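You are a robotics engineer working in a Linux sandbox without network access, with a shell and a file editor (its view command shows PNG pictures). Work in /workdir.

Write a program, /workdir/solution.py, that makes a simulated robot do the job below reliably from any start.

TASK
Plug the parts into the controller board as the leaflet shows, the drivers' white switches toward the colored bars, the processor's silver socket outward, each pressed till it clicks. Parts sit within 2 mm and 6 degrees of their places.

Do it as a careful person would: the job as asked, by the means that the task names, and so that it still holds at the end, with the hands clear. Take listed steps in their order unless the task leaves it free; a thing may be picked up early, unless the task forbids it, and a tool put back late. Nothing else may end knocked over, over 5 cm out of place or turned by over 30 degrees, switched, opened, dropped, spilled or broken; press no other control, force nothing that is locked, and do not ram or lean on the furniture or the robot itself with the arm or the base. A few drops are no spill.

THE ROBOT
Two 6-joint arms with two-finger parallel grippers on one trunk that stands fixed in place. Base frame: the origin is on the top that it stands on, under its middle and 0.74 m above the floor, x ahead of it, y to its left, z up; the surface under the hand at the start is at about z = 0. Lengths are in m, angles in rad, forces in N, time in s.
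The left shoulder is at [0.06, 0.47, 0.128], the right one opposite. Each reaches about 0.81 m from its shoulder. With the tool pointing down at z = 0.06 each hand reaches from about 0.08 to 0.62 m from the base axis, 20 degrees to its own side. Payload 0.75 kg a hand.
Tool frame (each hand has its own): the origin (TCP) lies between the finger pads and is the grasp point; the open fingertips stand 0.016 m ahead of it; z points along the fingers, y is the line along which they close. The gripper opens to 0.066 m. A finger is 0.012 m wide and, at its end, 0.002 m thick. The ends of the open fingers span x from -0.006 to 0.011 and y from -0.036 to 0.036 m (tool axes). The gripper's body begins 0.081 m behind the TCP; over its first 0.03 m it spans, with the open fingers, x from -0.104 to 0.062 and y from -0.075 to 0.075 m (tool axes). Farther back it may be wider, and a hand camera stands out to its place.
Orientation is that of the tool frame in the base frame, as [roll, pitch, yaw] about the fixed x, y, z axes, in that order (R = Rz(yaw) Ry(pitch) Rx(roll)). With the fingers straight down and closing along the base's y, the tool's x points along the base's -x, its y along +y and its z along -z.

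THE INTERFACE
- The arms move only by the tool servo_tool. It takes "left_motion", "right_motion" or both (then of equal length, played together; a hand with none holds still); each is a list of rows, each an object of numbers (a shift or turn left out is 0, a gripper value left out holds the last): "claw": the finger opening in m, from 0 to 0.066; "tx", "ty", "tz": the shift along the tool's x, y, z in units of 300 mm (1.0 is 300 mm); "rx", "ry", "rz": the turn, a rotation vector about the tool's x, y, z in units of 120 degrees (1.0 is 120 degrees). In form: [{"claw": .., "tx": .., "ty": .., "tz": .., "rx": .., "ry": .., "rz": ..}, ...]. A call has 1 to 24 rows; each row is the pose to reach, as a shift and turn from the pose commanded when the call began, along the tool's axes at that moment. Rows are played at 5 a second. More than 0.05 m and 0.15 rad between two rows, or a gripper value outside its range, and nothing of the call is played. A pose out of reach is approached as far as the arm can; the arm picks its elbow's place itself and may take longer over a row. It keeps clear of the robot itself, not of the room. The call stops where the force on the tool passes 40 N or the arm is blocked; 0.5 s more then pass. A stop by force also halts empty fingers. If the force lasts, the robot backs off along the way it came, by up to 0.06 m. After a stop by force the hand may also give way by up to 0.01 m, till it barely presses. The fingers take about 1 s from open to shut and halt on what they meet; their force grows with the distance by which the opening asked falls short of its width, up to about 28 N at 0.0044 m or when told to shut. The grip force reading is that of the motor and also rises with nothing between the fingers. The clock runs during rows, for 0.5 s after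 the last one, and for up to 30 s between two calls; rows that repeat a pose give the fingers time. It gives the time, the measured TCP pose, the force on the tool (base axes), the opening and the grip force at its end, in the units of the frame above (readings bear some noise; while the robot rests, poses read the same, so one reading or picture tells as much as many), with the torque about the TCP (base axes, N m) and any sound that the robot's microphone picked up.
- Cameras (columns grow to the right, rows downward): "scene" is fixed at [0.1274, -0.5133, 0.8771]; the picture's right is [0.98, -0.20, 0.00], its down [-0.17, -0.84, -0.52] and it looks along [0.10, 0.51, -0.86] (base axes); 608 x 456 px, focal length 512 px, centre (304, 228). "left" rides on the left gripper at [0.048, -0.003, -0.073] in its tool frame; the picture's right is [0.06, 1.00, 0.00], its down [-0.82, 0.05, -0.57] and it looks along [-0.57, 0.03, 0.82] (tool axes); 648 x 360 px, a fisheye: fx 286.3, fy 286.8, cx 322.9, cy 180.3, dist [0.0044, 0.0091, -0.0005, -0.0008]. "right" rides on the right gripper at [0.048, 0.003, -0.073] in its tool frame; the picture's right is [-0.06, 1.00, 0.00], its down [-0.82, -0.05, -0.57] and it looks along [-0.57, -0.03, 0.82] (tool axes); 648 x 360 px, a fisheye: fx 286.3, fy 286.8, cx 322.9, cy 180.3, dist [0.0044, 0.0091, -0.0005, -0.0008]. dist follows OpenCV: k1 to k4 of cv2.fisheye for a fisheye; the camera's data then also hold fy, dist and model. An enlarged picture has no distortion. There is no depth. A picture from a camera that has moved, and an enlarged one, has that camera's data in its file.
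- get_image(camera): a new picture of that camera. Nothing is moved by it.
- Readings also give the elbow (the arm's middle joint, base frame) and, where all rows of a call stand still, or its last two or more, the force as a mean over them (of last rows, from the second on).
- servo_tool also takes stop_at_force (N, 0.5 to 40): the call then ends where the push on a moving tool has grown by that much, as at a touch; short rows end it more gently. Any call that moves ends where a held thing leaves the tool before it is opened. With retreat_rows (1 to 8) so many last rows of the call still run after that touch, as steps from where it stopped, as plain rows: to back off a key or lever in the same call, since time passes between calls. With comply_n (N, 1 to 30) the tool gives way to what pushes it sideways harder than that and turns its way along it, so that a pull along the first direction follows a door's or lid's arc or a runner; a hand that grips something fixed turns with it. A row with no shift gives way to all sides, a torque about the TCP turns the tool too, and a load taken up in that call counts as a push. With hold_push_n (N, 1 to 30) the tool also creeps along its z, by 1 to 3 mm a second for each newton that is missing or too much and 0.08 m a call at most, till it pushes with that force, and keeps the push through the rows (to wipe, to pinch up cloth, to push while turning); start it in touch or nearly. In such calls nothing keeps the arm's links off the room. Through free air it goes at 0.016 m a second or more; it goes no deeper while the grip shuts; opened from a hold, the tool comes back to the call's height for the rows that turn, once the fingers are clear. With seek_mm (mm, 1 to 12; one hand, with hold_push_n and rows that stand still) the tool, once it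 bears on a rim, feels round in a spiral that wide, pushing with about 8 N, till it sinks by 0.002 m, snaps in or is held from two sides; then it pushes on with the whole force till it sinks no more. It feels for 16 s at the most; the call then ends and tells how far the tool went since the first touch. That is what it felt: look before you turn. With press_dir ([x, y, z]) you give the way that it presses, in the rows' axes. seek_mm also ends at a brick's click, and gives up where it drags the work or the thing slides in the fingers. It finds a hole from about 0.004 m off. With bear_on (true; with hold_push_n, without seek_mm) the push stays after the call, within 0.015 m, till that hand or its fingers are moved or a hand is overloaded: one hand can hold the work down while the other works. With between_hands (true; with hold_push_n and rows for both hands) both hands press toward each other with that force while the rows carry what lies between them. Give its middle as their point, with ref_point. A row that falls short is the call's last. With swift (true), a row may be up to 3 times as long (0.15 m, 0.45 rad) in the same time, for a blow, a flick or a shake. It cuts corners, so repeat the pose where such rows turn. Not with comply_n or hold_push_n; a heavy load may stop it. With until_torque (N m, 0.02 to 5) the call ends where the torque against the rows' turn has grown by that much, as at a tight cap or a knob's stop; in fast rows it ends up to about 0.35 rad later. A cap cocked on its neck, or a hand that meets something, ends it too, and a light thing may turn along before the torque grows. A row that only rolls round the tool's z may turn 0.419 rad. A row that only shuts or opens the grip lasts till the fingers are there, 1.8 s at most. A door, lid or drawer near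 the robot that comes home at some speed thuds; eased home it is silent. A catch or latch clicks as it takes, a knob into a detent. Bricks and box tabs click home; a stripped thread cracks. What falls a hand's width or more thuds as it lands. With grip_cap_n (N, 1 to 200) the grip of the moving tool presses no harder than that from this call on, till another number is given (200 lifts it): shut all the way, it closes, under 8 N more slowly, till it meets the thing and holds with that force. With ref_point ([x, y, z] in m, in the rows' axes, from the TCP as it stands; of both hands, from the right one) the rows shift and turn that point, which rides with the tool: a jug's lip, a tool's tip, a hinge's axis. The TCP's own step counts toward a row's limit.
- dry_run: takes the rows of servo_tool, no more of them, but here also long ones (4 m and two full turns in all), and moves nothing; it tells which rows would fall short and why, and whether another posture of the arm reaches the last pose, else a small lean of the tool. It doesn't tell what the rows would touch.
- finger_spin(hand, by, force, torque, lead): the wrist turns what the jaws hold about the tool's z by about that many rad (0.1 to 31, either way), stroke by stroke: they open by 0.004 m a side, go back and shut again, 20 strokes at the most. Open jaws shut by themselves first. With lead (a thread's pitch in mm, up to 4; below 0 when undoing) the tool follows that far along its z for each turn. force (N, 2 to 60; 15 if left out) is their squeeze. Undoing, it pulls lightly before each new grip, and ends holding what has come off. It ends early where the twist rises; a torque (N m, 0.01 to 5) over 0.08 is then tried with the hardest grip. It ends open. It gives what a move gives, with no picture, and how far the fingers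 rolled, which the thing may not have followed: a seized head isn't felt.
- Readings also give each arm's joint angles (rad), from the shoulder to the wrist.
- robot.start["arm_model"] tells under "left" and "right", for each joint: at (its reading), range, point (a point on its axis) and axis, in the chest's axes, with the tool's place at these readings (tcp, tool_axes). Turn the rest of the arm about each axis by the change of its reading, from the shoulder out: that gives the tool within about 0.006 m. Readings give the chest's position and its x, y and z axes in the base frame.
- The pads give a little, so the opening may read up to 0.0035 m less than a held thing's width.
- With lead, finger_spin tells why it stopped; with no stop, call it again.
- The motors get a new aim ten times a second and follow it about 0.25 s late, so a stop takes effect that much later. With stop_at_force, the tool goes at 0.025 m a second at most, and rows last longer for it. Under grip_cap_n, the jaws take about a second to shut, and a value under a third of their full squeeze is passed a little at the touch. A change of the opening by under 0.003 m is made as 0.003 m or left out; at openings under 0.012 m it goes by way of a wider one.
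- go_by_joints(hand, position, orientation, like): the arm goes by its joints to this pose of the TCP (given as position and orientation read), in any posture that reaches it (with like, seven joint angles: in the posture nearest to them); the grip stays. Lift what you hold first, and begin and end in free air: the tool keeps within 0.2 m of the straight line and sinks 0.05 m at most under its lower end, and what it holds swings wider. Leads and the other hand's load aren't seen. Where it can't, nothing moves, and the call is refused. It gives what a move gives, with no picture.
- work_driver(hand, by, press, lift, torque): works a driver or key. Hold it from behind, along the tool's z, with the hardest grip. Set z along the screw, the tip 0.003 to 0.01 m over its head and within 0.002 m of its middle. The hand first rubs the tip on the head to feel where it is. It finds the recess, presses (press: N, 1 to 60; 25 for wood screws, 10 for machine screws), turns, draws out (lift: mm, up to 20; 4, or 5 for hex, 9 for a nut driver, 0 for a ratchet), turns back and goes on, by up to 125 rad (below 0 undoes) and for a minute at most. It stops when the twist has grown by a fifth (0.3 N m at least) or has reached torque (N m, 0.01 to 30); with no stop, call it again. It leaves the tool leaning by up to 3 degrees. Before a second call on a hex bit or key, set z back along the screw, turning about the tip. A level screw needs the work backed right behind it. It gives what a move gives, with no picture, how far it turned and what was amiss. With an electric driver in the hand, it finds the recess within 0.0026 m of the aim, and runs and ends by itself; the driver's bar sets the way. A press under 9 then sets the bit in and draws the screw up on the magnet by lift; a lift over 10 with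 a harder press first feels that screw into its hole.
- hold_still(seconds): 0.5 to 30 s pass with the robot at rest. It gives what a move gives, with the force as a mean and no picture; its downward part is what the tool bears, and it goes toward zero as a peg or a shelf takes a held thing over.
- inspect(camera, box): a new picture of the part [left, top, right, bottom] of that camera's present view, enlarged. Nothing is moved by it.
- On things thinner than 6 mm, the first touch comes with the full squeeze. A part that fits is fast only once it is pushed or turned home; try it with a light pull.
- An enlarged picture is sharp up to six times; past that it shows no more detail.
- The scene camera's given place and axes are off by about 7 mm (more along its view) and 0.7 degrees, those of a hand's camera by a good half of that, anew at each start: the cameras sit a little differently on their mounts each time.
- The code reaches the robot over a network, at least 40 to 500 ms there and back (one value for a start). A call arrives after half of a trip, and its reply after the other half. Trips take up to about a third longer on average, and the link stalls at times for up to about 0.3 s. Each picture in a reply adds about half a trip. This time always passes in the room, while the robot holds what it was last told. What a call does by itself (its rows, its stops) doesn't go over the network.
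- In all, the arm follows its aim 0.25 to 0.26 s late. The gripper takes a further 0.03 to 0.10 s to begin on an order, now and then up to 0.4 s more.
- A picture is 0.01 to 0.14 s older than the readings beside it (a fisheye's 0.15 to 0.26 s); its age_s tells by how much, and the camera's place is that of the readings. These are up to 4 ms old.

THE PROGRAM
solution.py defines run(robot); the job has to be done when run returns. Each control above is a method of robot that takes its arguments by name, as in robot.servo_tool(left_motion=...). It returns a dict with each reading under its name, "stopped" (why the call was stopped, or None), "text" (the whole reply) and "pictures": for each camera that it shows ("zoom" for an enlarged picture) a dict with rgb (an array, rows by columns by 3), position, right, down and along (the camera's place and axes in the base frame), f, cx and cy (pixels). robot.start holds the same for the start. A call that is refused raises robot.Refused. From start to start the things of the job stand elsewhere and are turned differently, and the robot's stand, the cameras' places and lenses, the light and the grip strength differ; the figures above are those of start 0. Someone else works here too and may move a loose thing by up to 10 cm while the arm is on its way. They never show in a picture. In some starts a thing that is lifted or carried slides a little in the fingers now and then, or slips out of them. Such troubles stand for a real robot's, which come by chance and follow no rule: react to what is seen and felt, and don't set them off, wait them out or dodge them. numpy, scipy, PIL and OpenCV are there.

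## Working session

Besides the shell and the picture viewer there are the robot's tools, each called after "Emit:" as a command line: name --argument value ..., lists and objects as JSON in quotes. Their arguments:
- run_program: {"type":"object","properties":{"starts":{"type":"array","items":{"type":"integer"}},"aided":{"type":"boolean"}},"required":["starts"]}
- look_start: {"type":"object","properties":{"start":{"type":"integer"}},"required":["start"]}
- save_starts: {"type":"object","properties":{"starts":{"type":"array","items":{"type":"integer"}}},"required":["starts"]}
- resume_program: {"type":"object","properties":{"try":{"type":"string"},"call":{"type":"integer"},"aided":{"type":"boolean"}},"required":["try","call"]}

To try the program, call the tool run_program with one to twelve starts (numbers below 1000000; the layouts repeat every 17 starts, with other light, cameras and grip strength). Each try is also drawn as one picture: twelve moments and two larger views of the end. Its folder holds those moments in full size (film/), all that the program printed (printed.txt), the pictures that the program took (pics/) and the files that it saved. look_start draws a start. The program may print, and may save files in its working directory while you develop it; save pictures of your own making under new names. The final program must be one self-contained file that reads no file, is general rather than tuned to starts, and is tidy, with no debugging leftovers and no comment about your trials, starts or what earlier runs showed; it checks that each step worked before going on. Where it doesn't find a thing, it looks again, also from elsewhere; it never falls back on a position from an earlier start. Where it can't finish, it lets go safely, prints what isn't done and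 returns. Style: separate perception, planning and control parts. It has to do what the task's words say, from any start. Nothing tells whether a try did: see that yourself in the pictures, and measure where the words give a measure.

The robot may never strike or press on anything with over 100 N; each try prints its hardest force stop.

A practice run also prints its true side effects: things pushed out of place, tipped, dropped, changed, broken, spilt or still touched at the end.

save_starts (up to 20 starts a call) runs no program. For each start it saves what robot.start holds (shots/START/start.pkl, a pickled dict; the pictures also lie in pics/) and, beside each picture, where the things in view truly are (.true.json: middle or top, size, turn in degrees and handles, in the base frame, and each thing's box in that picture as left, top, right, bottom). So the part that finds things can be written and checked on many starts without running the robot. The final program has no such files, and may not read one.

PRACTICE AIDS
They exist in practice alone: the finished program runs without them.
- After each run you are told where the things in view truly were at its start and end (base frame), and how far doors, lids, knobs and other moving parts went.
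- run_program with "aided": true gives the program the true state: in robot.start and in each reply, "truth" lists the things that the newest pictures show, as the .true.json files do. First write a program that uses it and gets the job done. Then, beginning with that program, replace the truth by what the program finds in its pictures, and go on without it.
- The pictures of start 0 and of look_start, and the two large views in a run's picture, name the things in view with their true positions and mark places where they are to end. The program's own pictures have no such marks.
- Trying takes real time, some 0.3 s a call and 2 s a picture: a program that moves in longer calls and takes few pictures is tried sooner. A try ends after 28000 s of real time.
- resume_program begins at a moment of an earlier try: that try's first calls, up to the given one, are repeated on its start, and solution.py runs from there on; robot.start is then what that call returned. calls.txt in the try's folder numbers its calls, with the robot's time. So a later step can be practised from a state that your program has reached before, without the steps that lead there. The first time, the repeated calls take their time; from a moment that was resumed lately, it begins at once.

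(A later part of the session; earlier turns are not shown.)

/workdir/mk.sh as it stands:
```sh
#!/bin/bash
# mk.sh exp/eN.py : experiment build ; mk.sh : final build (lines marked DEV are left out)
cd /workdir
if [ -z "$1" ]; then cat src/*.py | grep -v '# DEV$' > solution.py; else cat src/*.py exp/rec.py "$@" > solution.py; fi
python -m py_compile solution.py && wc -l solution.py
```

```bash
cd /workdir && ./mk.sh && cp solution.py /tmp/final_v0.py && sed -n 1,700p solution.py
```

```text
2441 solution.py
import contextlib
import itertools
import re
from dataclasses import dataclass, replace
from functools import lru_cache

import cv2
import numpy as np
from scipy.optimize import linprog
from scipy.spatial import ConvexHull
from scipy.spatial.transform import Rotation

MM = 0.001
DEG = np.pi / 180
X, Y, Z = np.eye(3)


# ======================================================================================
# Geometry
# ======================================================================================

def turn(axis, angle=1.0):
    return cv2.Rodrigues(np.asarray(axis, float) * angle)[0]


def about_x(angle):
    cos, sin = np.cos(angle), np.sin(angle)
    return np.array([[1, 0, 0], [0, cos, -sin], [0, sin, cos]])


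def about_y(angle):
    cos, sin = np.cos(angle), np.sin(angle)
    return np.array([[cos, 0, sin], [0, 1, 0], [-sin, 0, cos]])


def about_z(angle):
    cos, sin = np.cos(angle), np.sin(angle)
    return np.array([[cos, -sin, 0], [sin, cos, 0], [0, 0, 1]])


def turn_vector(rotation):
    return Rotation.from_matrix(rotation).as_rotvec()


def pose(position=(0, 0, 0), rotation=None):
    matrix = np.eye(4)
    matrix[:3, 3] = position
    if rotation is not None:
        matrix[:3, :3] = rotation
    return matrix


def inverse(matrix):
    return pose(-matrix[:3, :3].T @ matrix[:3, 3], matrix[:3, :3].T)


def apply(matrix, points):
    return np.asarray(points) @ matrix[:3, :3].T + matrix[:3, 3]


def shifted(matrix, shift):
    return pose(matrix[:3, 3] + shift, matrix[:3, :3])


def nudged(matrix, step):
    """The pose after a shift and a turn about its own origin, both in the outer axes."""
    return pose(matrix[:3, 3] + step[:3], turn(step[3:]) @ matrix[:3, :3])


def step_between(start, goal):
    return np.r_[goal[:3, 3] - start[:3, 3], turn_vector(goal[:3, :3] @ start[:3, :3].T)]


def gap(start, goal):
    """Distance and angle between two poses."""
    step = step_between(start, goal)
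    return np.linalg.norm(step[:3]), np.linalg.norm(step[3:])


def unit(vectors):
    return vectors / np.maximum(np.linalg.norm(vectors, axis=-1, keepdims=True), 1e-12)


def heading(vector):
    return np.arctan2(vector[1], vector[0])


def outward(*counts):
    """The whole-numbered points within these counts of the origin, the nearest first."""
    return sorted(itertools.product(*(range(-count, count + 1) for count in counts)), key=np.linalg.norm)


def stiffness(shift_sigma, turn_sigma):
    """Information matrix of a pose that is known within these standard deviations."""
    return np.diag(1 / np.r_[np.ones(3) * shift_sigma, np.ones(3) * turn_sigma] ** 2)


def gap_in_tilt(placed, rest):
    """By how much a thing has to be tipped to get from one way of lying to another."""
    return np.arccos(np.clip(placed[2, :3] @ rest[2, :3], -1, 1))


def levelled(seen, rest):
    """The pose `rest` slid and turned on the table so as to lie nearest to `seen`."""
    relative = seen[:3, :3] @ rest[:3, :3].T
    yaw = np.arctan2(relative[1, 0] - relative[0, 1], relative[0, 0] + relative[1, 1])
    return pose((seen[0, 3], seen[1, 3], rest[2, 3]), turn(Z, yaw) @ rest[:3, :3])


# ======================================================================================
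# Models: things made of coloured boxes
# ======================================================================================

COLOURS = {
    "table": (125, 170, 210), "green": (45, 175, 95), "pcb": (35, 85, 50), "black": (42, 42, 45),
    "white": (205, 205, 210), "steel": (150, 148, 145), "brass": (125, 100, 50), "blue": (8, 60, 160),
    "gold": (190, 135, 30), "red": (185, 35, 42), "yellow": (215, 190, 35), "sky": (55, 120, 220),
    "sand": (205, 165, 70), "plate": (185, 185, 195), "copper": (200, 165, 115),
}


def box(colour, x, y, z, size_x, size_y, bevel=0.0, disc=False):
    """A box in mm: the middle of its footprint, its range of heights and its footprint's size.

    A box that is flat along one axis is a print on a face."""
    return ((x - size_x / 2, y - size_y / 2, z[0]), (x + size_x / 2, y + size_y / 2, z[-1]), colour, bevel, disc)


def row(count, pitch):
    return (np.arange(count) - (count - 1) / 2) * pitch


class Shape:
    """Boxes along the axes of one frame, with points sampled on their edges."""

    def __init__(self, boxes, spacing=0.8):
        self.boxes = boxes
        self.low = np.array([b[0] for b in boxes], float) * MM
        self.high = np.array([b[1] for b in boxes], float) * MM
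        self.names = np.array([b[2] for b in boxes] + [""])       # the last one stands for no box
        self.colour = np.array([COLOURS[b[2]] for b in boxes], float)
        self.bevel = np.array([b[3] for b in boxes]) * MM
        self.disc = np.array([b[4] for b in boxes])
        self.solid = (self.high - self.low).min(axis=1) > 0
        self.corners = np.array([c for i in np.flatnonzero(self.solid)
                                 for c in itertools.product(*zip(self.low[i], self.high[i]))])
        self.bounds = np.array([self.corners.min(axis=0) - MM, self.corners.max(axis=0) + MM])
        self.middle = self.bounds.mean(axis=0)
        self.radius = np.linalg.norm(self.corners - self.middle, axis=1).max()
        volumes = np.prod(self.high - self.low, axis=1)
        self.mass_centre = volumes @ (self.low + self.high) / 2 / volumes.sum()
        self.bulk = np.repeat(volumes[self.solid], 8) / volumes.sum() / 8      # the share that each corner stands for
        samples = [(i, *edge) for i in range(len(boxes)) for edge in self._edges(i, spacing * MM)]
        self.owner = np.concatenate([np.full(len(share), i) for i, share, _ in samples])
        self.share = np.concatenate([share for _, share, _ in samples])
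        self.tangent = np.concatenate([np.broadcast_to(tangent, share.shape) for _, share, tangent in samples])
        self.points = self.low[self.owner] + self.share * (self.high - self.low)[self.owner]

    def _edges(self, index, spacing):
        """Each edge's samples as shares of the box's size, with the edge's direction."""
        size = self.high[index] - self.low[index]
        if self.disc[index]:
            angle = np.linspace(0, 2 * np.pi, max(16, int(np.pi * size[0] / spacing)), endpoint=False)
            cos, sin, one = np.cos(angle), np.sin(angle), np.ones_like(angle)
            yield np.c_[(1 + cos) / 2, (1 + sin) / 2, one], np.c_[-sin, cos, 0 * one]
            return
        for axis in np.flatnonzero(size > 0.9 * MM):
            stride = spacing * max(1.0, size[axis] / (40 * spacing))
            count = max(1, int(round(size[axis] / stride)) - 1)
            others = [k for k in range(3) if k != axis]
            for ends in itertools.product(*[(0, 1) if size[k] > 0 else (0,) for k in others]):
                share = np.empty((count, 3))
                share[:, axis] = np.arange(1, count + 1) / (count + 1)
                share[:, others] = ends
                yield share, np.eye(3)[axis]

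    def bars(self, origin, rays):
        """Which of these rays pass through the box that encloses the whole shape."""
        ends = (self.bounds[:, None] - origin) / np.where(rays == 0, 1e-9, rays)
        return ends.min(axis=0).max(axis=1) < ends.max(axis=0).min(axis=1)

    def cast(self, origin, rays, prints=False):
        """For each ray: how far along it the first box lies, which box (-1: none) and which face axis."""
        rays = np.where(np.abs(rays) < 1e-9, 1e-9, rays)
        reach = np.full(len(rays), np.inf)
        which = np.full(len(rays), -1)
        face = np.zeros(len(rays), int)
        ray_x, ray_y, ray_z = 1 / rays.T
        for i in np.flatnonzero((self.solid | prints) & self.bars(origin, rays).any()):
            pad = 0 if self.solid[i] else 0.02 * MM * (1 + i / len(self.solid))
            low, high = self.low[i] - pad - origin, self.high[i] + pad - origin
            ends = [(low[k] * r, high[k] * r) for k, r in enumerate((ray_x, ray_y, ray_z))]
            entry = [np.minimum(a, b) for a, b in ends]
            near = np.maximum(np.maximum(entry[0], entry[1]), entry[2])
            far = np.minimum(np.minimum(np.maximum(*ends[0]), np.maximum(*ends[1])), np.maximum(*ends[2]))
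            hit = np.flatnonzero((near <= far) & (near > 0) & (near < reach))
            if self.disc[i]:
                radial = (near[hit, None] * rays[hit] - (low + high) / 2)[:, :2]
                hit = hit[np.linalg.norm(radial, axis=1) < (high[0] - low[0]) / 2]
            reach[hit], which[hit] = near[hit], i
            face[hit] = np.argmax([e[hit] for e in entry], axis=0)
        return reach, which, face

    def holds(self, points):
        return np.any(np.all((points[:, None] > self.low) & (points[:, None] < self.high), axis=2))

    def outline_points(self, eye):
        """The edge samples, moved onto the rounded edges as they show from this eye point."""
        out = np.where((self.share == 0) | (self.share == 1), 2 * self.share - 1, 0)
        across = unit(np.cross(self.tangent, self.points - eye))
        across *= np.where(np.sum(across * out, axis=1) < 0, -1, 1)[:, None]
        is_outline = np.all(across * out >= -1e-9, axis=1)
        normal = np.where(is_outline[:, None], across, unit(out))
        return self.points + self.bevel[self.owner, None] * (normal - out)


class Wedges:
    """Dark tapered bars, each given by the corners of its two ends. Only their outline counts as an edge."""

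    def __init__(self, bars, sampled=1.0):
        self.planes = [ConvexHull(np.vstack(bar)).equations for bar in bars]
        self.solid = np.ones(len(bars), bool)
        self.colour = np.full((len(bars), 3), 30.0)
        lines = []
        for i, (tip, base) in enumerate(bars):
            for k in range(4):
                lines += [(i, tip[k], tip[k - 1], 10), (i, tip[k], tip[k] + sampled * (base[k] - tip[k]), 40)]
        self.owner = np.concatenate([np.full(count, i) for i, _, _, count in lines])
        self.points = np.concatenate([np.linspace(a, b, count + 2)[1:-1] for _, a, b, count in lines])
        self.tangent = np.concatenate([np.tile(unit(b - a), (count, 1)) for _, a, b, count in lines])

    def cast(self, origin, rays, prints=False):
        reach, which = np.full(len(rays), np.inf), np.full(len(rays), -1)
        for i, planes in enumerate(self.planes):
            slope = rays @ planes[:, :3].T
            along = -(planes[:, :3] @ origin + planes[:, 3]) / np.where(slope == 0, 1e-12, slope)
            near, far = np.where(slope < 0, along, -np.inf).max(axis=1), np.where(slope < 0, np.inf, along).min(axis=1)
            hit = (near <= far) & (near > 0) & (near < reach)
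            reach[hit], which[hit] = near[hit], i
        return reach, which, np.zeros(len(rays), int)

    def outline_points(self, eye):
        return self.points


def pin_rows(count, half_gap, along_x):
    """Two header strips with their pins, under a small circuit board."""
    boxes = []
    for side in (-half_gap, half_gap):
        parts = [("black", 0, (6, 8.5), 2.54 * count, 2.5)] + [("brass", at, (0, 6), 0.8, 0.8) for at in row(count, 2.54)]
        for colour, at, z, length, width in parts:
            boxes.append(box(colour, at, side, z, length, width) if along_x else box(colour, side, at, z, width, length))
    return boxes


def block_boxes():
    boxes = [box("green", 0, 0, (7.8, 21.7), 21, 13.9, 0.8), box("green", 0, 0, (0, 7.8), 18.9, 9.8, 0.6)]
    for x in row(4, 5.08):
        boxes += [box("steel", x, 0, (21.7,), 3.7, 3.7, disc=True), box("black", x, 0, (21.7,), 0.66, 3)]
        boxes += [box("black", x, y, (11.3, 16.4), 3.4, 0) for y in (-6.95, 6.95)]
    return boxes


def driver_boxes(colour, top):
    return ([box("black", 0, 0, (8.5, 10.1), 24, 32), box(colour, 0, 4.5, (10.1, 12.7), 18.1, 21),
             box("white", 0, -12.05, (10.1, 14.1), 12.1, 6.05, 0.4)]
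            + [box(colour, x, 4.5, (12.7, top), 1.5, 21) for x in row(6, 3.32)]
            + [box("black", x, -12.05, (14.1,), 1.65, 1.65) for x in row(3, 3.5)] + pin_rows(10, 10.16, False))


def processor_boxes():
    return [box("red", 0, 0, (8.5, 10.1), 62, 19.7), box("steel", -20.55, 0, (10.1, 23.5), 21, 15.9, 0.4),
            box("black", 4, 0, (10.1, 11.3), 12, 12), box("black", 18.5, 0, (10.1, 10.9), 5.7, 5.7),
            box("white", 26, 0, (10.1, 12.2), 4.1, 4.1)] + pin_rows(22, 7.62, True)


def relay_boxes():
    return ([box("black", 0, 0, (10.1, 35.9), 25.9, 25.8, 1.0), box("white", 0, 0, (35.9,), 18.3, 8.2)]
            + [box("steel", x, y, (0, 10.1), 0.8, 6.4) for x in (-8, 8) for y in (-6, 6)])


def fuse_boxes(colour):
    return ([box(colour, 0, 0, (6.6, 16.9), 18, 4.6, 0.6), box(colour, 0, 0, (16.9, 19.1), 19.1, 5.2, 0.6)]
            + [box("steel", x, 0, (0, 6.6), 5.3, 0.7) for x in (-4.7, 4.7)]
            + [box("white", x, 0, (19.1,), 1.8, 1.8, disc=True) for x in (-6.5, 6.5)])


PLATE_TOP, PCB_TOP = 3, 12.6
COLUMNS = row(6, 42)


def board_boxes(contacts=True):
    """The board's frame: x from J1 to J6, y toward the motor sockets, z up from the table."""
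    level = (PCB_TOP,)
    boxes = [box("plate", 0, 0, (0, PLATE_TOP), 294, 184), box("pcb", 0, 0, (PCB_TOP - 1.6, PCB_TOP), 269.8, 159.8)]
    boxes += [box("white", x, y, (PCB_TOP + 1.2,), 5.6, 5.6, disc=True) for x in (-129, 0, 129) for y in (-74, 74)]

    def socket(x, y, size, height, holes, hole_size):
        boxes.append(box("black", x, y, (PCB_TOP, PCB_TOP + height), *size))
        if contacts:
            boxes.extend(box("brass", x + a, y + b, (PCB_TOP + height,), *hole_size) for a, b in holes)

    for number, x in enumerate(COLUMNS):
        boxes += [box("sky" if number < 3 else "sand", x, -13, level, 24.15, 4.15),
                  box("white", x, 8, (PCB_TOP + 5.3,), 6.5, 6.5, disc=True)]
        for side in (-1, 1):
            wall = (PCB_TOP, PCB_TOP + 9)
            boxes += [box("green", x, 58 + side * 6.47, wall, 24.2, 2.3), box("green", x + side * 10.95, 58, wall, 2.3, 15.24)]
            socket(x + side * 10.16, 8, (5.6, 28.2), 8.5, [(0, b) for b in row(10, 2.54)], (1.8, 1.8))
    for side in (-1, 1):
        socket(-80, -48 + side * 7.62, (58.7, 5.6), 8.5, [(a, 0) for a in row(22, 2.54)], (1.8, 1.8))
        socket(100 + side * 8, -48, (5.6, 23), 11, [(0, -6), (0, 6)], (2, 7.5))
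    for x, colour in ((0, "red"), (44, "yellow")):
        socket(x, -48, (19.2, 5.6), 9, [(-4.7, 0), (4.7, 0)], (6.4, 2))
        boxes.append(box(colour, x, -57, level, 20.15, 5.15))
    return boxes


BOARD = Shape(board_boxes(), spacing=1.5)
PLAIN_BOARD = Shape(board_boxes(contacts=False), spacing=3)

FINGERTIP = np.array([3.5, 0, 16]) * MM


def finger_section(opening, side, back):
    """The corners of a finger's cross-section, this far behind its tip, in the tool's frame."""
    low_x, high_x = -1.5 * MM - 0.373 * back, 8.56 * MM + 0.188 * back
    inner, outer = opening / 2 - 0.12 * MM + 0.103 * back, opening / 2 + 1.33 * MM + 0.456 * back
    return np.array([(x, side * y, FINGERTIP[2] - back)
                     for x, y in ((low_x, inner), (high_x, inner), (high_x, outer), (low_x, outer))])
< truncated lines 332-429 >
...e[:2]
        self.focal = np.array([data["f"], data.get("fy", data["f"])], float)
        self.centre = np.array([data["cx"], data["cy"]], float) - 0.5
        self.fisheye = np.asarray(data["dist"], float) if data.get("model") == "fisheye" else None
        self.stated_pose = pose(data["position"], Rotation.from_matrix(
            np.c_[data["right"], data["down"], data["along"]]).as_matrix())
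        self.smooth = cv2.GaussianBlur(self.rgb.astype(np.float32), (0, 0), 0.8)

    def _bend(self, angle):
        return angle * (1 + sum(k * angle ** (2 * n + 2) for n, k in enumerate(self.fisheye)))

    def project(self, points):
        points = np.asarray(points, float)
        if self.fisheye is None:
            return self.centre + self.focal * points[..., :2] / np.maximum(points[..., 2:], 1e-6)
        side = np.maximum(np.linalg.norm(points[..., :2], axis=-1, keepdims=True), 1e-9)
        return self.centre + self.focal * points[..., :2] * self._bend(np.arctan2(side, points[..., 2:])) / side

    def rays(self, pixels):
        flat = (np.asarray(pixels, float) - self.centre) / self.focal
        if self.fisheye is None:
            return np.concatenate([flat, np.ones_like(flat[..., :1])], axis=-1)
        bent = np.maximum(np.linalg.norm(flat, axis=-1, keepdims=True), 1e-9)
        angle = bent
        for _ in range(4):
            angle = angle - (self._bend(angle) - bent)
        return np.concatenate([flat / bent * np.sin(angle), np.cos(angle)], axis=-1)

    def shows(self, pixels, border=0):
        inside = np.all((pixels >= border) & (pixels <= np.array([self.width, self.height]) - 1 - border), axis=-1)
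        if self.fisheye is not None:
            inside &= np.linalg.norm(pixels - self.centre, axis=-1) < 0.48 * self.width - border
        return inside

    def sample(self, pixels):
        pixels = pixels.astype(np.float32)
        return cv2.remap(self.smooth, pixels[..., 0], pixels[..., 1], cv2.INTER_LINEAR, borderMode=cv2.BORDER_REPLICATE)


def hidden_by(occluders, points):
    """Which of these points (camera axes) lie behind one of the (shape, pose in the camera) pairs."""
    hidden = np.zeros(len(points), bool)
    for shape, placed in occluders:
        hidden |= shape.cast(inverse(placed)[:3, 3], points @ placed[:3, :3])[0] < 1
    return hidden


class Edges:
    """The model's visible edge samples at one pose, each with the picture's edges found across it."""

    CANDIDATES = 4

    def __init__(self, picture, shape, placed, search, occluders=(), backdrop=None):
        self.picture = picture
        eye = inverse(placed)[:3, 3]
        points = shape.outline_points(eye)
        seen = apply(placed, points)
        index = np.flatnonzero((seen[:, 2] > 0.01) & picture.shows(picture.project(seen), 4))
        index = index[shape.cast(eye, shape.points[index] - eye)[0] > 1 - 0.15 * MM / np.linalg.norm(seen[index], axis=1)]
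        index = index[~hidden_by(occluders, seen[index])]
        expected, real = self._contrast(shape, index, eye, backdrop)
        self.index, self.expected = index[real], expected[real]
        self.points = points[self.index]
        self.printed = ~shape.solid[shape.owner[self.index]]
        self.pixels = picture.project(seen[self.index])
        ahead = picture.project(apply(placed, self.points + 0.1 * MM * shape.tangent[self.index]))
        along = unit(ahead - self.pixels)
        self.normals = np.c_[along[:, 1], -along[:, 0]]
        self.offsets, self.strength = self._search(along, search)

    def _contrast(self, shape, index, eye, backdrop):
        """The change of colour expected across each sample (zero: any), and whether it is an edge at all."""
        rays = shape.points[index] - eye
        aside = unit(np.cross(shape.tangent[index], rays)) * 0.2 * MM
        sides = [shape.cast(eye, rays + sign * aside, prints=True) for sign in (-1, 1)]
        (reach_a, box_a, face_a), (reach_b, box_b, face_b) = sides
        palette = np.vstack([shape.colour, backdrop if backdrop is not None else np.full(3, np.nan)])
        change = np.nan_to_num(np.log(palette[box_b] + 20) - np.log(palette[box_a] + 20))
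        size = np.linalg.norm(change, axis=1)
        jump = np.abs(np.minimum(reach_a, 9) - np.minimum(reach_b, 9)) * np.linalg.norm(rays, axis=1) > 2 * MM
        real = (size > 0) | ((box_a < 0) != (box_b < 0)) | ((box_a >= 0) & ((face_a != face_b) | jump))
        flush = (face_a == face_b) & ~jump
        return unit(change) * ((size > 1.2) | (flush & (size > 0.4)))[:, None], real

    def _search(self, along, search):
        if not len(along):
            return np.zeros((2, 0, self.CANDIDATES))
        steps = np.arange(-search - 2, search + 3, dtype=float)
        line = self.pixels[:, None] + steps[:, None] * self.normals[:, None]
        profile = sum(self.picture.sample(line + k * along[:, None]) for k in (-1.2, 0, 1.2)) / 3
        slope = (profile[:, 2:] - profile[:, :-2]) / np.sqrt(profile.mean(axis=(1, 2)) + 15)[:, None, None]
        response = np.where(self.expected.any(axis=1)[:, None], np.einsum("nsc,nc->ns", slope, self.expected),
                            np.linalg.norm(slope, axis=2))
        before, peak, after = response[:, :-2], response[:, 1:-1], response[:, 2:]
        is_peak = (peak > before) & (peak >= after) & (peak > 0) & self.picture.shows(line[:, 2:-2])
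        offsets = steps[2:-2] + np.clip((after - before) / np.maximum(2 * (2 * peak - before - after), 1e-6), -0.5, 0.5)
        strength = is_peak * peak ** 3 / (np.abs(peak) ** 3 + 1.0)
        best = np.argsort(-strength * np.exp(-0.3 * (offsets / search) ** 2), axis=1)[:, :self.CANDIDATES]
        return np.take_along_axis(offsets, best, 1), np.take_along_axis(strength, best, 1)

    def moved(self, seen):
        """How far the samples have gone across their edges, if they now lie at these camera points."""
        return np.sum((self.picture.project(seen) - self.pixels) * self.normals, axis=-1)

    def pull(self, moved, sigma):
        """For each sample: how far off the picture's edge lies, and the trust in that."""
        miss = self.offsets - moved[:, None]
        weight = self.strength * np.exp(-0.5 * (miss / sigma) ** 2)
        total = weight.sum(axis=1)
        return (weight * miss).sum(axis=1) / (total + 1e-9), total / (total + 0.25)


@dataclass
class Fit:
    pose: np.ndarray          # the model's frame in the camera's axes
    support: float            # the share of its visible edges that the picture bears out
    count: int
    information: np.ndarray   # about the model's origin, in the camera's axes


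def best_of(*fits):
    return max(fits, key=lambda fit: fit.support)


def first_good(fits, enough):
    """The first of these fits that is good enough, or else the best."""
    best = None
    for fit in fits:
        best = best_of(fit, best or fit)
        if best.support > enough:
            break
    return best


def fit_pose(picture, shape, guess, reach, prior=None, occluders=(), backdrop=None):
    """Moves a model from a guess that is right within about `reach` pixels onto the picture's edges."""
    prior = stiffness(0.03, 0.3) if prior is None else prior
    placed, support, count, information = guess, 0.0, 0, np.zeros((6, 6))
    sigma = max(reach / 2, 1.5)
    while True:
        edges = Edges(picture, shape, placed, int(np.ceil(2.5 * sigma)) + 1, occluders, backdrop)
        count = len(edges.points)
        if count < 20:
            return Fit(placed, 0.0, count, information)
        base = apply(placed, edges.points)
        slopes = np.stack([edges.moved(apply(nudged(placed, step), edges.points)) - edges.moved(base)
                           for step in np.eye(6) * 1e-5], axis=1) / 1e-5
        last = sigma <= 1.5
        for width in np.geomspace(sigma, 0.8 if last else sigma / 2.2, 10):
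            miss, trust = edges.pull(edges.moved(apply(placed, edges.points)), width)
            information = (slopes.T * trust) @ slopes / (2 * width) ** 2
            push = (slopes.T * trust) @ miss / (2 * width) ** 2 + prior @ step_between(placed, guess)
            placed = nudged(placed, np.linalg.solve(information + prior, push))
        if last:
            miss = edges.offsets - edges.moved(apply(placed, edges.points))[:, None]
            support = float(np.mean(np.max(edges.strength * np.exp(-0.5 * (miss / 1.2) ** 2), axis=1)))
            return Fit(placed, support, count, information)
        sigma = max(sigma / 2.2, 1.5)


# ======================================================================================
# Perception: finding a model by its colours
# ======================================================================================

SHADES = {"table": (0.33, 1.35), "black": (0.1, 3.2), "white": (0.55, 1.3), "steel": (0.4, 1.6), "plate": (0.45, 1.4),
          "brass": (0.4, 1.3)}
GLOSSY_SHADES, MOST_GLOSS = (0.25, 1.4), 140


def table_gain(picture):
    """Channel gains that give the table its model colour, or None where too little of it shows."""
    rgb = picture.smooth[::4, ::4].reshape(-1, 3) + 1
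    red, green, blue = rgb.T
    table = (blue > 70) & (blue > 1.13 * red) & (blue > 1.02 * green) & (green > 1.04 * red) & (red > 0.3 * blue)
    if table.mean() < 0.04:
        return None
    tint = np.median(rgb[table] / green[table, None], axis=0)
    return np.array(COLOURS["table"]) / (tint * np.percentile(green[table], 70))


def shade_of(rgb, name):
    """How strongly a material's tint shows in each pixel, whatever white gloss lies over it."""
    tint = np.array(COLOURS[name], np.float32) - np.mean(COLOURS[name], dtype=np.float32)
    return rgb @ tint / (tint @ tint)


def colour_cost(rgb, name, glossy_shades=GLOSSY_SHADES):
    """How badly each pixel suits a material in any shade and gloss that it can take: 0 to 1."""
    colour = np.array(COLOURS[name], np.float32)
    noise = 9 + 0.13 * rgb.max(axis=-1)
    if name not in SHADES:
        gloss = rgb.mean(axis=-1) - np.clip(shade_of(rgb, name), *glossy_shades) * colour.mean()
        rgb = rgb - np.clip(gloss, 0, MOST_GLOSS)[..., None]
    shade = np.clip(rgb @ colour / (colour @ colour), *SHADES.get(name, glossy_shades))
    miss = np.sum((rgb - shade[..., None] * colour) ** 2, axis=-1) / noise ** 2
    return (miss / (1 + miss)).astype(np.float32)


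class PlanView:
    """A picture laid out on a level plane, as seen from above."""

    def __init__(self, picture, camera, gain, middle, half_size, cell, occluders=()):
        self.eye, self.cell = camera[:3, 3], cell
        steps = np.arange(-int(half_size / cell), int(half_size / cell) + 1) * cell
        self.grid = np.asarray(middle, float) + steps[None, :, None] * X + steps[:, None, None] * Y
        seen = apply(inverse(camera), self.grid)
        pixels = picture.project(seen)
        self.valid = picture.shows(pixels, 1) & (seen[..., 2] > 0.01)
        self.valid[self.valid] = ~hidden_by(occluders, seen[self.valid])
        self.rgb = picture.sample(pixels) * np.asarray(gain, np.float32)
        self.table_cost = colour_cost(self.rgb, "table")
        self._merits = {}

    def discount(self, solids):
        """Lets the colours of these known things, where they show, count as well explained as the table's."""
        rays = self.grid.reshape(-1, 3) - self.eye
        nearest, names = np.full(len(rays), np.inf), np.full(len(rays), "table", object)
        for shape, placed in solids:
            reach, which, _ = shape.cast(apply(inverse(placed), self.eye), rays @ placed[:3, :3], prints=True)
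            names[reach < nearest] = shape.names[which[reach < nearest]]
            nearest = np.minimum(nearest, reach)
        for name in set(names):
            shown = (names == name).reshape(self.valid.shape)
            region = cv2.dilate(np.uint8(shown), np.ones((3, 3), np.uint8)) > 0
            shades = self._shades_around(name, shown)[:, region] if name == "pcb" else GLOSSY_SHADES
            self.table_cost[region] = np.minimum(self.table_cost[region], colour_cost(self.rgb[region], name, shades))

    def _shades_around(self, name, shown):
        """Per cell, the range of shades in which a glossy material shows in the neighbourhood."""
        weight, spread = np.float32(shown & self.valid), 0.015 / self.cell
        total, count = (cv2.GaussianBlur(weight * values, (0, 0), spread) for values in (np.clip(shade_of(self.rgb, name), 0, 1.2), 1))
        return np.multiply.outer((0.9, 1.4), total / np.maximum(count, 1e-3))

    def merit(self, name):
        """Per cell, how much better this material explains it than the table does."""
        if name not in self._merits:
            self._merits[name] = (self.table_cost - colour_cost(self.rgb, name)) * self.valid
        return self._merits[name]

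    def _cell_of(self, points):
        level = self.grid[0, 0, 2]
        flat = self.eye + (points - self.eye) * (level - self.eye[2]) / np.minimum(points[:, 2:] - self.eye[2], -0.005)
        return (flat - self.grid[0, 0])[:, :2] / self.cell

    def _outline(self, shape, placed, reach=0):
        """The first and last cells of a window on a model that leaves room to slide, and the model's material in each cell."""
        cells, size = self._cell_of(apply(placed, shape.corners)), len(self.grid)
        low = np.clip(np.floor(cells.min(axis=0)).astype(int), reach, size - reach - 2)
        high = np.clip(np.ceil(cells.max(axis=0)).astype(int) + 1, low + 1, size - reach)
        window = self.grid[low[1]:high[1], low[0]:high[0]]
        rays = (window.reshape(-1, 3) - self.eye) @ placed[:3, :3]
        which = shape.cast(apply(inverse(placed), self.eye), rays, prints=True)[1]
        return low, high, shape.names[which].reshape(window.shape[:2])

    def mean_merit(self, shape, placed):
        low, high, names = self._outline(shape, placed)
        total = sum(self.merit(name)[low[1]:high[1], low[0]:high[0]][names == name].sum() for name in set(names.ravel()) - {""})
        return total / max(1, np.sum(names != ""))

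    def match(self, shape, placed, slide):
        """Slides the model by up to `slide` from a pose. Gives the area that it explains at best, and the pose."""
        reach = int(slide / self.cell)
        low, high, names = self._outline(shape, placed, reach)
        score = np.zeros((2 * reach + 1,) * 2, np.float32)
        for name in set(names.ravel()) - {""}:
            region = self.merit(name)[low[1] - reach:high[1] + reach, low[0] - reach:high[0] + reach]
            score += cv2.matchTemplate(region, (names == name).astype(np.float32), cv2.TM_CCORR)
        down, across = np.unravel_index(score.argmax(), score.shape)
        return score.max() * self.cell ** 2, shifted(placed, np.array([across - reach, down - reach, 0]) * self.cell)


# ======================================================================================
# Perception: where the hands and their cameras truly are
```

```bash
cd /workdir && cat src/m_arm.py src/n_eyes.py src/o_hands.py
```

```text
# ======================================================================================
# Control: the arms
# ======================================================================================

class Mishap(Exception):
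    """A step did not work out."""


class Dropped(Mishap):
    """The fingers have lost what they held."""


class Stopped(Mishap):
    """The robot has stopped a move."""


class Unseen(Mishap):
    """A picture does not show a thing where it should be."""


SETBACKS = (Mishap, np.linalg.LinAlgError, cv2.error)      # the latter come of a picture that makes no sense


class Link:
    """The robot's controls, with the newest readings and the sounds of parts going home and coming out."""

    def __init__(self, robot):
        self.robot, self.readings, self.sounds = robot, robot.start, []

    def call(self, name, **arguments):
        try:
            reply = getattr(self.robot, name)(**arguments)
        except self.robot.Refused as refusal:
            raise Mishap(f"{name} was refused: {refusal}") from refusal
        if "left_position" in reply:
            self.readings = reply
        self.sounds += re.findall("snap|click|pop", str(reply.get("heard")))
        return reply

    def listen(self):
        self.sounds = []

    @property
    def clicked(self):
        """Whether a part has clicked home since listening began, and has not popped out again."""
        return bool(self.sounds) and self.sounds[-1] != "pop"

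    def tool_reading(self, side):
        rotation = Rotation.from_euler("xyz", self.readings[f"{side}_orientation"]).as_matrix()
        return pose(self.readings[f"{side}_position"], rotation)


class Arm:
    """Brings a tool to true poses. The joints are springs with friction, so the command has to lead them."""

    SPRING = np.array([50, 320, 280, 37, 37, 20])
    WEIGHT = np.array([0, 13, 8, 0, 0, 0])            # what each spring bears, as a weight at the tool
    FRICTION = np.array([4, 0, 0, 1, 1, 5]) * 1e-3    # as the lag that it causes
    GEAR_FRICTION = np.array([0, 0.58, 0.85, 0, 0, 0])  # as a share of the sag
    LEARNING = np.array([0.5, 0.5, 0.4, 0.4, 0.4, 0.5])
    STILL = np.array([0.3, 0.2, 1.5, 2, 2, 3]) * 1e-3
    FINE = [1, 3, 4]

    def __init__(self, link, calibration, side):
        self.link, self.calibration, self.side = link, calibration, side
        self.chain = calibration.chains[side]
        self.bias = np.zeros(6)
        self.held_width = None
        self.command = link.tool_reading(side)

    @property
    def width(self):
        return self.link.readings[f"{self.side}_width"]

    @property
    def force(self):
        return np.array(self.link.readings[f"{self.side}_force"])

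    @property
    def angles(self):
        return self.chain.angles(self.link.tool_reading(self.side))

    @property
    def tool(self):
        return self.calibration.tool(self.side, self.angles)

    def anchor(self):
        """Commands the present pose outright, since rows count from a command that cannot be read."""
        readings = self.link.readings
        self.command = self.link.tool_reading(self.side)
        self.link.call("go_by_joints", hand=self.side, position=list(readings[f"{self.side}_position"]),
                       orientation=list(readings[f"{self.side}_orientation"]), like=list(readings[f"{self.side}_joint angles"]))

    def _play(self, poses, claw=None):
        for first in range(0, len(poses), 24):
            rows = []
            for goal in poses[first:first + 24]:
                step = inverse(self.command) @ goal
                values = np.r_[step[:3, 3] / 0.3, turn_vector(step[:3, :3]) / (120 * DEG)]
                rows.append(dict(zip(("tx", "ty", "tz", "rx", "ry", "rz"), values.tolist())))
                if claw is not None:
                    rows[-1]["claw"] = float(claw)
            stopped = self.link.call("servo_tool", **{f"{self.side}_motion": rows})["stopped"]
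            self.command = self.link.tool_reading(self.side) if stopped else goal
            if self.held_width and self.width < max(self.held_width - 0.0045, 0.001):
                self.held_width = None
                raise Dropped("the part slipped out of the fingers")
            if stopped:
                raise Stopped(f"the {self.side} arm was stopped: {stopped}")

    def _run_through(self, aims, stride, rest, claw=None):
        """Plays straight lines in the joints from the command through these angles, then rests for some rows."""
        poses, start = [], self.chain.angles(self.command)
        for end in aims:
            line = [self.chain.forward(angles) for angles in np.linspace(start, end, 9)]
            length = max(max(distance, angle / 3) for distance, angle in map(gap, line, line[1:]))
            poses += [self.chain.forward(angles) for angles in np.linspace(start, end, int(8 * length / stride) + 2)[1:]]
            start = end
        self._play(poses + poses[-1:] * rest, claw)

    def _aim(self, angles, way):
        """The command under which the joints come to rest at these angles, each moving in its given way."""
        sag = self.WEIGHT * self.chain.jacobian(angles)[2] / self.SPRING
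        friction = self.FRICTION + self.GEAR_FRICTION * np.abs(sag)
        return np.clip(angles + sag + self.bias + way * friction, self.chain.LOW - 0.02, self.chain.HIGH + 0.02)

    def travel(self, waypoints, claw=None, stride=0.03):
        """A long move through joint angles, which ends within a few millimetres."""
        way = np.sign(waypoints[-1] - ([self.angles] + waypoints)[-2])
        self._run_through([self._aim(angles, 0) for angles in waypoints[:-1]] + [self._aim(waypoints[-1], way)], stride, 3, claw)

    def _angles_for(self, tool):
        angles = self.calibration.angles_for(self.side, tool)
        if self.chain.room(angles) < -0.04:
            raise Mishap(f"the {self.side} arm does not reach the place")
        return angles

    def step(self, tool, in_touch=False):
        """A short move. What it misses by in free air is learnt for the next one."""
        goal = self._angles_for(tool)
        way = np.sign(goal - self.angles) * (np.abs(goal - self.angles) > self.STILL)
        self._run_through([np.where(way, self._aim(goal, way), self.chain.angles(self.command))], 0.006, 3)
        if not in_touch:
            self.bias = np.clip(self.bias + self.LEARNING * np.abs(way) * np.clip(goal - self.angles, -0.015, 0.015), -0.03, 0.03)

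    def settle(self, tool):
        """Steps toward a pose until the tool is close to it. Tells whether it got there."""
        bias = self.bias
        for tolerance in (0.9, 1.0, 1.3, 1.6, 2.0, 2.8):
            self.step(tool)
            if gap(self.tool, tool)[0] < tolerance * MM:
                return True
        self.bias = bias
        return False

    def push(self, tool, point, force):
        """Leans on the joints' springs so that, at this pose, a point on the tool exerts a force. Tells whether more may be asked."""
        goal = self._angles_for(tool)
        slopes = carried(self.chain.jacobian(goal + self.calibration.offsets[self.side]), point - tool[:3, 3])
        lead = slopes[:3].T @ force / self.SPRING
        try:
            self._run_through([self._aim(goal, np.clip(lead / 0.006, -1, 1)) + lead], 0.002, 2)
        except Stopped:
            return False
        return self.force[2] < 30

    def fine_turns(self, point, shift):
        """Turns of the shoulder and the wrist that shift a point on the tool. The other joints stick too much for fine work."""
        slopes = carried(self.chain.jacobian(self.angles + self.calibration.offsets[self.side]), point - self.tool[:3, 3])[:3]
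        turns = np.zeros(6)
        turns[self.FINE] = np.linalg.solve(slopes[:, self.FINE].T @ slopes[:, self.FINE] + 1e-4 * np.eye(3), slopes[:, self.FINE].T @ shift)
        return turns

    def dab(self, angles, point, lift, depth):
        """Lifts a point on the tool above where these angles put it, and comes down to press lightly there."""
        up, way = self.fine_turns(point, Z), np.eye(6)[1]
        top, bottom = (self._aim(angles + height * up, np.sign(height) * way) for height in (lift, -depth))
        line = np.vstack([np.linspace(self.chain.angles(self.command), top, 3)[1:], np.linspace(top, bottom, 5), bottom])
        self._play([self.chain.forward(aim) for aim in line])

    def relax(self):
        self._run_through([self._aim(self.angles, 0)], 0.004, 2)

    def grasp(self, width):
        """Shuts the fingers. Tells whether they hold something of this width."""
        self._play([self.command] * 4, 0.0)
        self.held_width = width if -0.0036 < self.width - width < 0.002 else None
        return self.held_width is not None

    def open(self, opening):
        self.held_width = None
        self._play([self.command] * 3, opening)


# ======================================================================================
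# Control: looking
# ======================================================================================

class Eyes:
    """Takes the hands' pictures and keeps the calibration and the scene up to date with them."""

    GOOD_BOARD_FIT, SURE_BOARD_FIT = 0.57, 0.7
    PINCH = stiffness(np.array([np.inf, MM, np.inf]), np.array([0.03, np.inf, 0.03]))      # the fingers centre and square what they hold

    def __init__(self, link):
        self.link, start = link, link.readings
        self.lenses = {side: Picture(start["pictures"][side]) for side in SIDES}
        chains = {side: Chain(start["arm_model"][side], np.array(start["chest position"])) for side in SIDES}
        mounts = {side: inverse(link.tool_reading(side)) @ self.lenses[side].stated_pose for side in SIDES}
        self.calibration = Calibration(chains, mounts)
        self.scene = Scene(self.calibration)
        self.gains = {side: np.ones(3) for side in SIDES}

    def whole(self, side):
        return Picture(self.link.call("get_image", camera=side)["pictures"][side])

    def learn_mount(self, side, pictures):
        """Places a camera on its hand by where it shows the open fingers. The plainest backdrop gives the best fit."""
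        stated, model = inverse(self.calibration.mounts[side]), fingers(self.link.readings[f"{side}_width"])
        guesses = [shifted(stated, np.array(steps) * (3.5, 3.5, 5.5) * MM) for steps in outward(2, 2, 2)]
        fits = [fit_pose(picture, model, guess, 10, stiffness(0.005, 0.4 * DEG), backdrop=TABLE_COLOUR) for picture in pictures for guess in guesses]
        note(what="mount", sups=np.array([[100 * f.support for f in fits[k * 125:k * 125 + 125]] for k in range(len(pictures))]).max(1), d=step_between(stated, best_of(*fits).pose))  # DEV
        self.calibration.learn(side, None, best_of(*fits), "fingers")

    def _angles(self, side):
        return self.calibration.chains[side].angles(self.link.tool_reading(side))

    def view_of(self, side, picture):
        gain = table_gain(picture)
        self.gains[side] = self.gains[side] if gain is None else gain
        return View(self.calibration, side, self._angles(side), self.link.readings[f"{side}_width"], picture, self.gains[side])

    def _zoom(self, side, corners):
        lens = self.lenses[side]
        corners = np.clip(corners, 0, (lens.width, lens.height)).astype(int)
        reply = self.link.call("inspect", camera=side, box=corners.ravel().tolist())
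        return self.view_of(side, Picture(reply["pictures"]["zoom"]))

    def wide(self, side):
        """The upper middle of the fisheye's view, which the fingers leave free."""
        lens = self.lenses[side]
        return self._zoom(side, np.array([[0.25, 0], [0.75, 0.5]]) * (lens.width, lens.height))

    def close(self, side, point, radius):
        seen, lens = apply(inverse(self.calibration.camera(side, self._angles(side))), point), self.lenses[side]
        half = min(radius / np.linalg.norm(seen) * lens.focal[0], 150)
        middle = np.clip(lens.project(seen), 40, (lens.width - 40, lens.height - 40))
        return self._zoom(side, np.array([middle - half, middle + half]))

    def find_board(self, view, around):
        """Searches a picture for the board, widely about a point, and places it roughly. Tells whether it is there."""
        fit = search_board(view, around, 0.2, np.arange(0, 360, 6) * DEG)
        if not self._bears_out(fit, 800):
            return False
        if self.scene.board is None:
            self.calibration.board = levelled(view.camera @ fit.pose, np.eye(4))
        rough = Fit(fit.pose, fit.support, fit.count, stiffness(0.005, 2.5 * DEG))
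        self.calibration.learn(view.side, view.angles, rough, "board")
        return True

    def see_board(self, view, solids=()):
        """The board's fit to a picture, or None."""
        board = self.scene.board
        solids = self.scene.placed_solids() + [part.solid for part in self.scene.loose] + list(solids)
        fit = fit_board(view, board, 0.003, solids)
        if fit.count > 150 and fit.support < self.SURE_BOARD_FIT:
            fit = best_of(fit, fit_board(view, board, 0.008, solids))
        if fit.count > 800 and fit.support < self.SURE_BOARD_FIT:
            yaws = heading(board[:, 0]) + np.arange(-9, 10, 3) * DEG
            fit = best_of(fit, search_board(view, board[:3, 3], 0.06, yaws, solids))
        sure = fit.support > self.SURE_BOARD_FIT and fit.count > 800
        surprise = self.calibration.surprise(view.side, view.angles, fit)
        if not sure and (not self._bears_out(fit) or surprise > 40):
            return None
        if surprise > 100 and self.calibration.board_sightings(view.side) > 8:
            note(what="BOARDMOVED", d=step_between(board, view.camera @ fit.pose), s=surprise)  # DEV
            self.calibration.move_board(levelled(view.camera @ fit.pose, np.eye(4)))
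        self.calibration.learn(view.side, view.angles, fit, "board")
        return fit

    def _bears_out(self, fit, least_count=150):
        return fit.support > self.GOOD_BOARD_FIT and fit.count > least_count

    def see_load(self, side, load):
        """Finds how a part lies in the fingers, where it may have slid or turned. Gives the board's pose in that picture."""
        shape, to_camera = load.kind.shape, inverse(self.calibration.mounts[side])
        placed = self.calibration.tool(side, self._angles(side)) @ load.pose
        view = self.close(side, apply(placed, shape.middle * (1, 1, 0.5)), shape.radius + 0.022)
        reach = view.reach_for(1.5 * MM, placed[:3, 3])

        def fit_from(x, z, tilt):
            guess = pose(FINGERTIP + np.array([x, 0, z]) * 3 * MM, about_y(tilt * 12 * DEG)) @ shifted(load.pose, -FINGERTIP)
            at_tips = carried(turned_twice(to_camera[:3, :3].T), FINGERTIP - guess[:3, 3])
            prior = stiffness(np.array([3, 3, 1.5 if x or z or tilt else 0.4]) * MM, 0.1) + at_tips.T @ self.PINCH @ at_tips
            return fit_pose(view.picture, shape, to_camera @ guess, reach, prior, view.occluders())

        fits = itertools.starmap(fit_from, outward(3, 2, 2))
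        fit = next(fits)
        distance, angle = gap(fit.pose, to_camera @ load.pose)
        unmoved = distance < 0.7 * MM and angle < 1.5 * DEG
        fit = first_good(itertools.chain([fit], fits), 0.65 if unmoved else max(0.65, load.support - 0.05))
        note(what="held", sup=fit.support, d=step_between(load.pose, inverse(to_camera) @ fit.pose))  # DEV
        if fit.support < 0.5:
            raise Unseen(f"the {load.kind.name} does not show as expected in the fingers")
        board = self.see_board(view, [(shape, view.camera @ fit.pose)])
        note(what="board", sup=board.support if board else 0, b=step_between(self.scene.board, view.camera @ board.pose) if board else np.zeros(6))  # DEV
        load.pose, load.support = self.calibration.mounts[side] @ fit.pose, fit.support
        return view.camera @ board.pose if board else self.scene.board

    def see_in_socket(self, side, slot):
        """The pose on the board of the part that was left in a slot, or None if it does not show there."""
        shape, left = slot.kind.shape, self.scene.placed[slot]
        view = self.close(side, apply(self.scene.board @ left, shape.middle), shape.radius + 0.025)
        board = self.see_board(view)
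        board = view.camera @ board.pose if board else self.scene.board
        occluders = view.occluders([(PLAIN_BOARD, board)] + self.scene.placed_solids(without=slot))
        halfway = shifted(nearest_seat(slot, left), slot.kind.stroke / 2 * Z)
        guesses = [left] + [shifted(halfway, np.array(steps) * 3 * MM) for steps in outward(2, 2, 1)]
        reach = view.reach_for(2 * MM, apply(board, left[:3, 3]))
        prior, enough = (stiffness(0.0005, 0.01), 0.58) if slot in self.scene.clicked else (stiffness(0.003, 0.1), 0.75)
        fit = first_good((fit_pose(view.picture, shape, inverse(view.camera) @ board @ guess, reach, prior, occluders)
                          for guess in guesses), enough)
        seen = inverse(board) @ view.camera @ fit.pose
        note(what="socket", sup=fit.support, click=slot in self.scene.clicked, d=step_between(nearest_seat(slot, left), seen))  # DEV
        return seen if fit.support > 0.55 else None

    def survey(self, side, sought=()):
        view = self.wide(side)
        self.see_board(view)
        self.scene.take_in(view, sought)
        return view


# ======================================================================================
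# Control: getting about
# ======================================================================================

def hand_pose(side, x, y, z, yaw=0, lean_back=0):
    """A pose of the left hand, or its mirror image for the right one."""
    return pose((x, SIDES[side] * y, z), about_z(SIDES[side] * yaw * DEG) @ about_y(lean_back * DEG) @ POINTING_DOWN)


class Hands:
    """Moves one arm at a time over the table, with the other one parked."""

    PARKED = (0.35, 0.42, 0.22)

    def __init__(self, link, planner):
        self.planner, self.calibration = planner, planner.calibration
        self.arms = {side: Arm(link, self.calibration, side) for side in SIDES}
        self.working = None

    def take(self, side):
        if self.working != side:
            self.park()
        self.working = side
        return self.arms[side]

    def park(self):
        if self.working:
            self.go_over(self.arms[self.working], hand_pose(self.working, *self.PARKED))
        self.working = None

    def go_straight(self, arm, tool, stride=0.03, claw=None):
        arm.travel([self.calibration.angles_for(arm.side, tool)], claw, stride)

    def rise(self, arm, height):
        self.go_straight(arm, self.planner.raised(arm.side, shifted(arm.tool, height * Z), 0), stride=0.012)

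    def go_over(self, arm, tool, load=None, claw=None):
        """Lifts the hand clear, brings it round over a pose and comes down to that."""
        points, height = finger_points(0.04), CARRY_HEIGHT
        if load:
            points = np.vstack([points, apply(load.pose, load.kind.shape.corners)])
            height += max(apply(end, FINGERTIP)[2] - apply(end, points)[:, 2].min() for end in (arm.tool, tool))
        lifts = [self.planner.raised(arm.side, arm.tool, height)]
        if apply(arm.tool, FINGERTIP)[2] < height - 0.02:
            lifts.insert(0, self.planner.raised(arm.side, shifted(arm.tool, 0.02 * Z), 0))
        way = [self.calibration.angles_for(arm.side, lift) for lift in lifts]
        way += self.planner.route(arm.side, way[-1], self.planner.raised(arm.side, tool, height), points)
        arm.travel(way + [self.calibration.angles_for(arm.side, self.planner.raised(arm.side, tool, 0))], claw)
```

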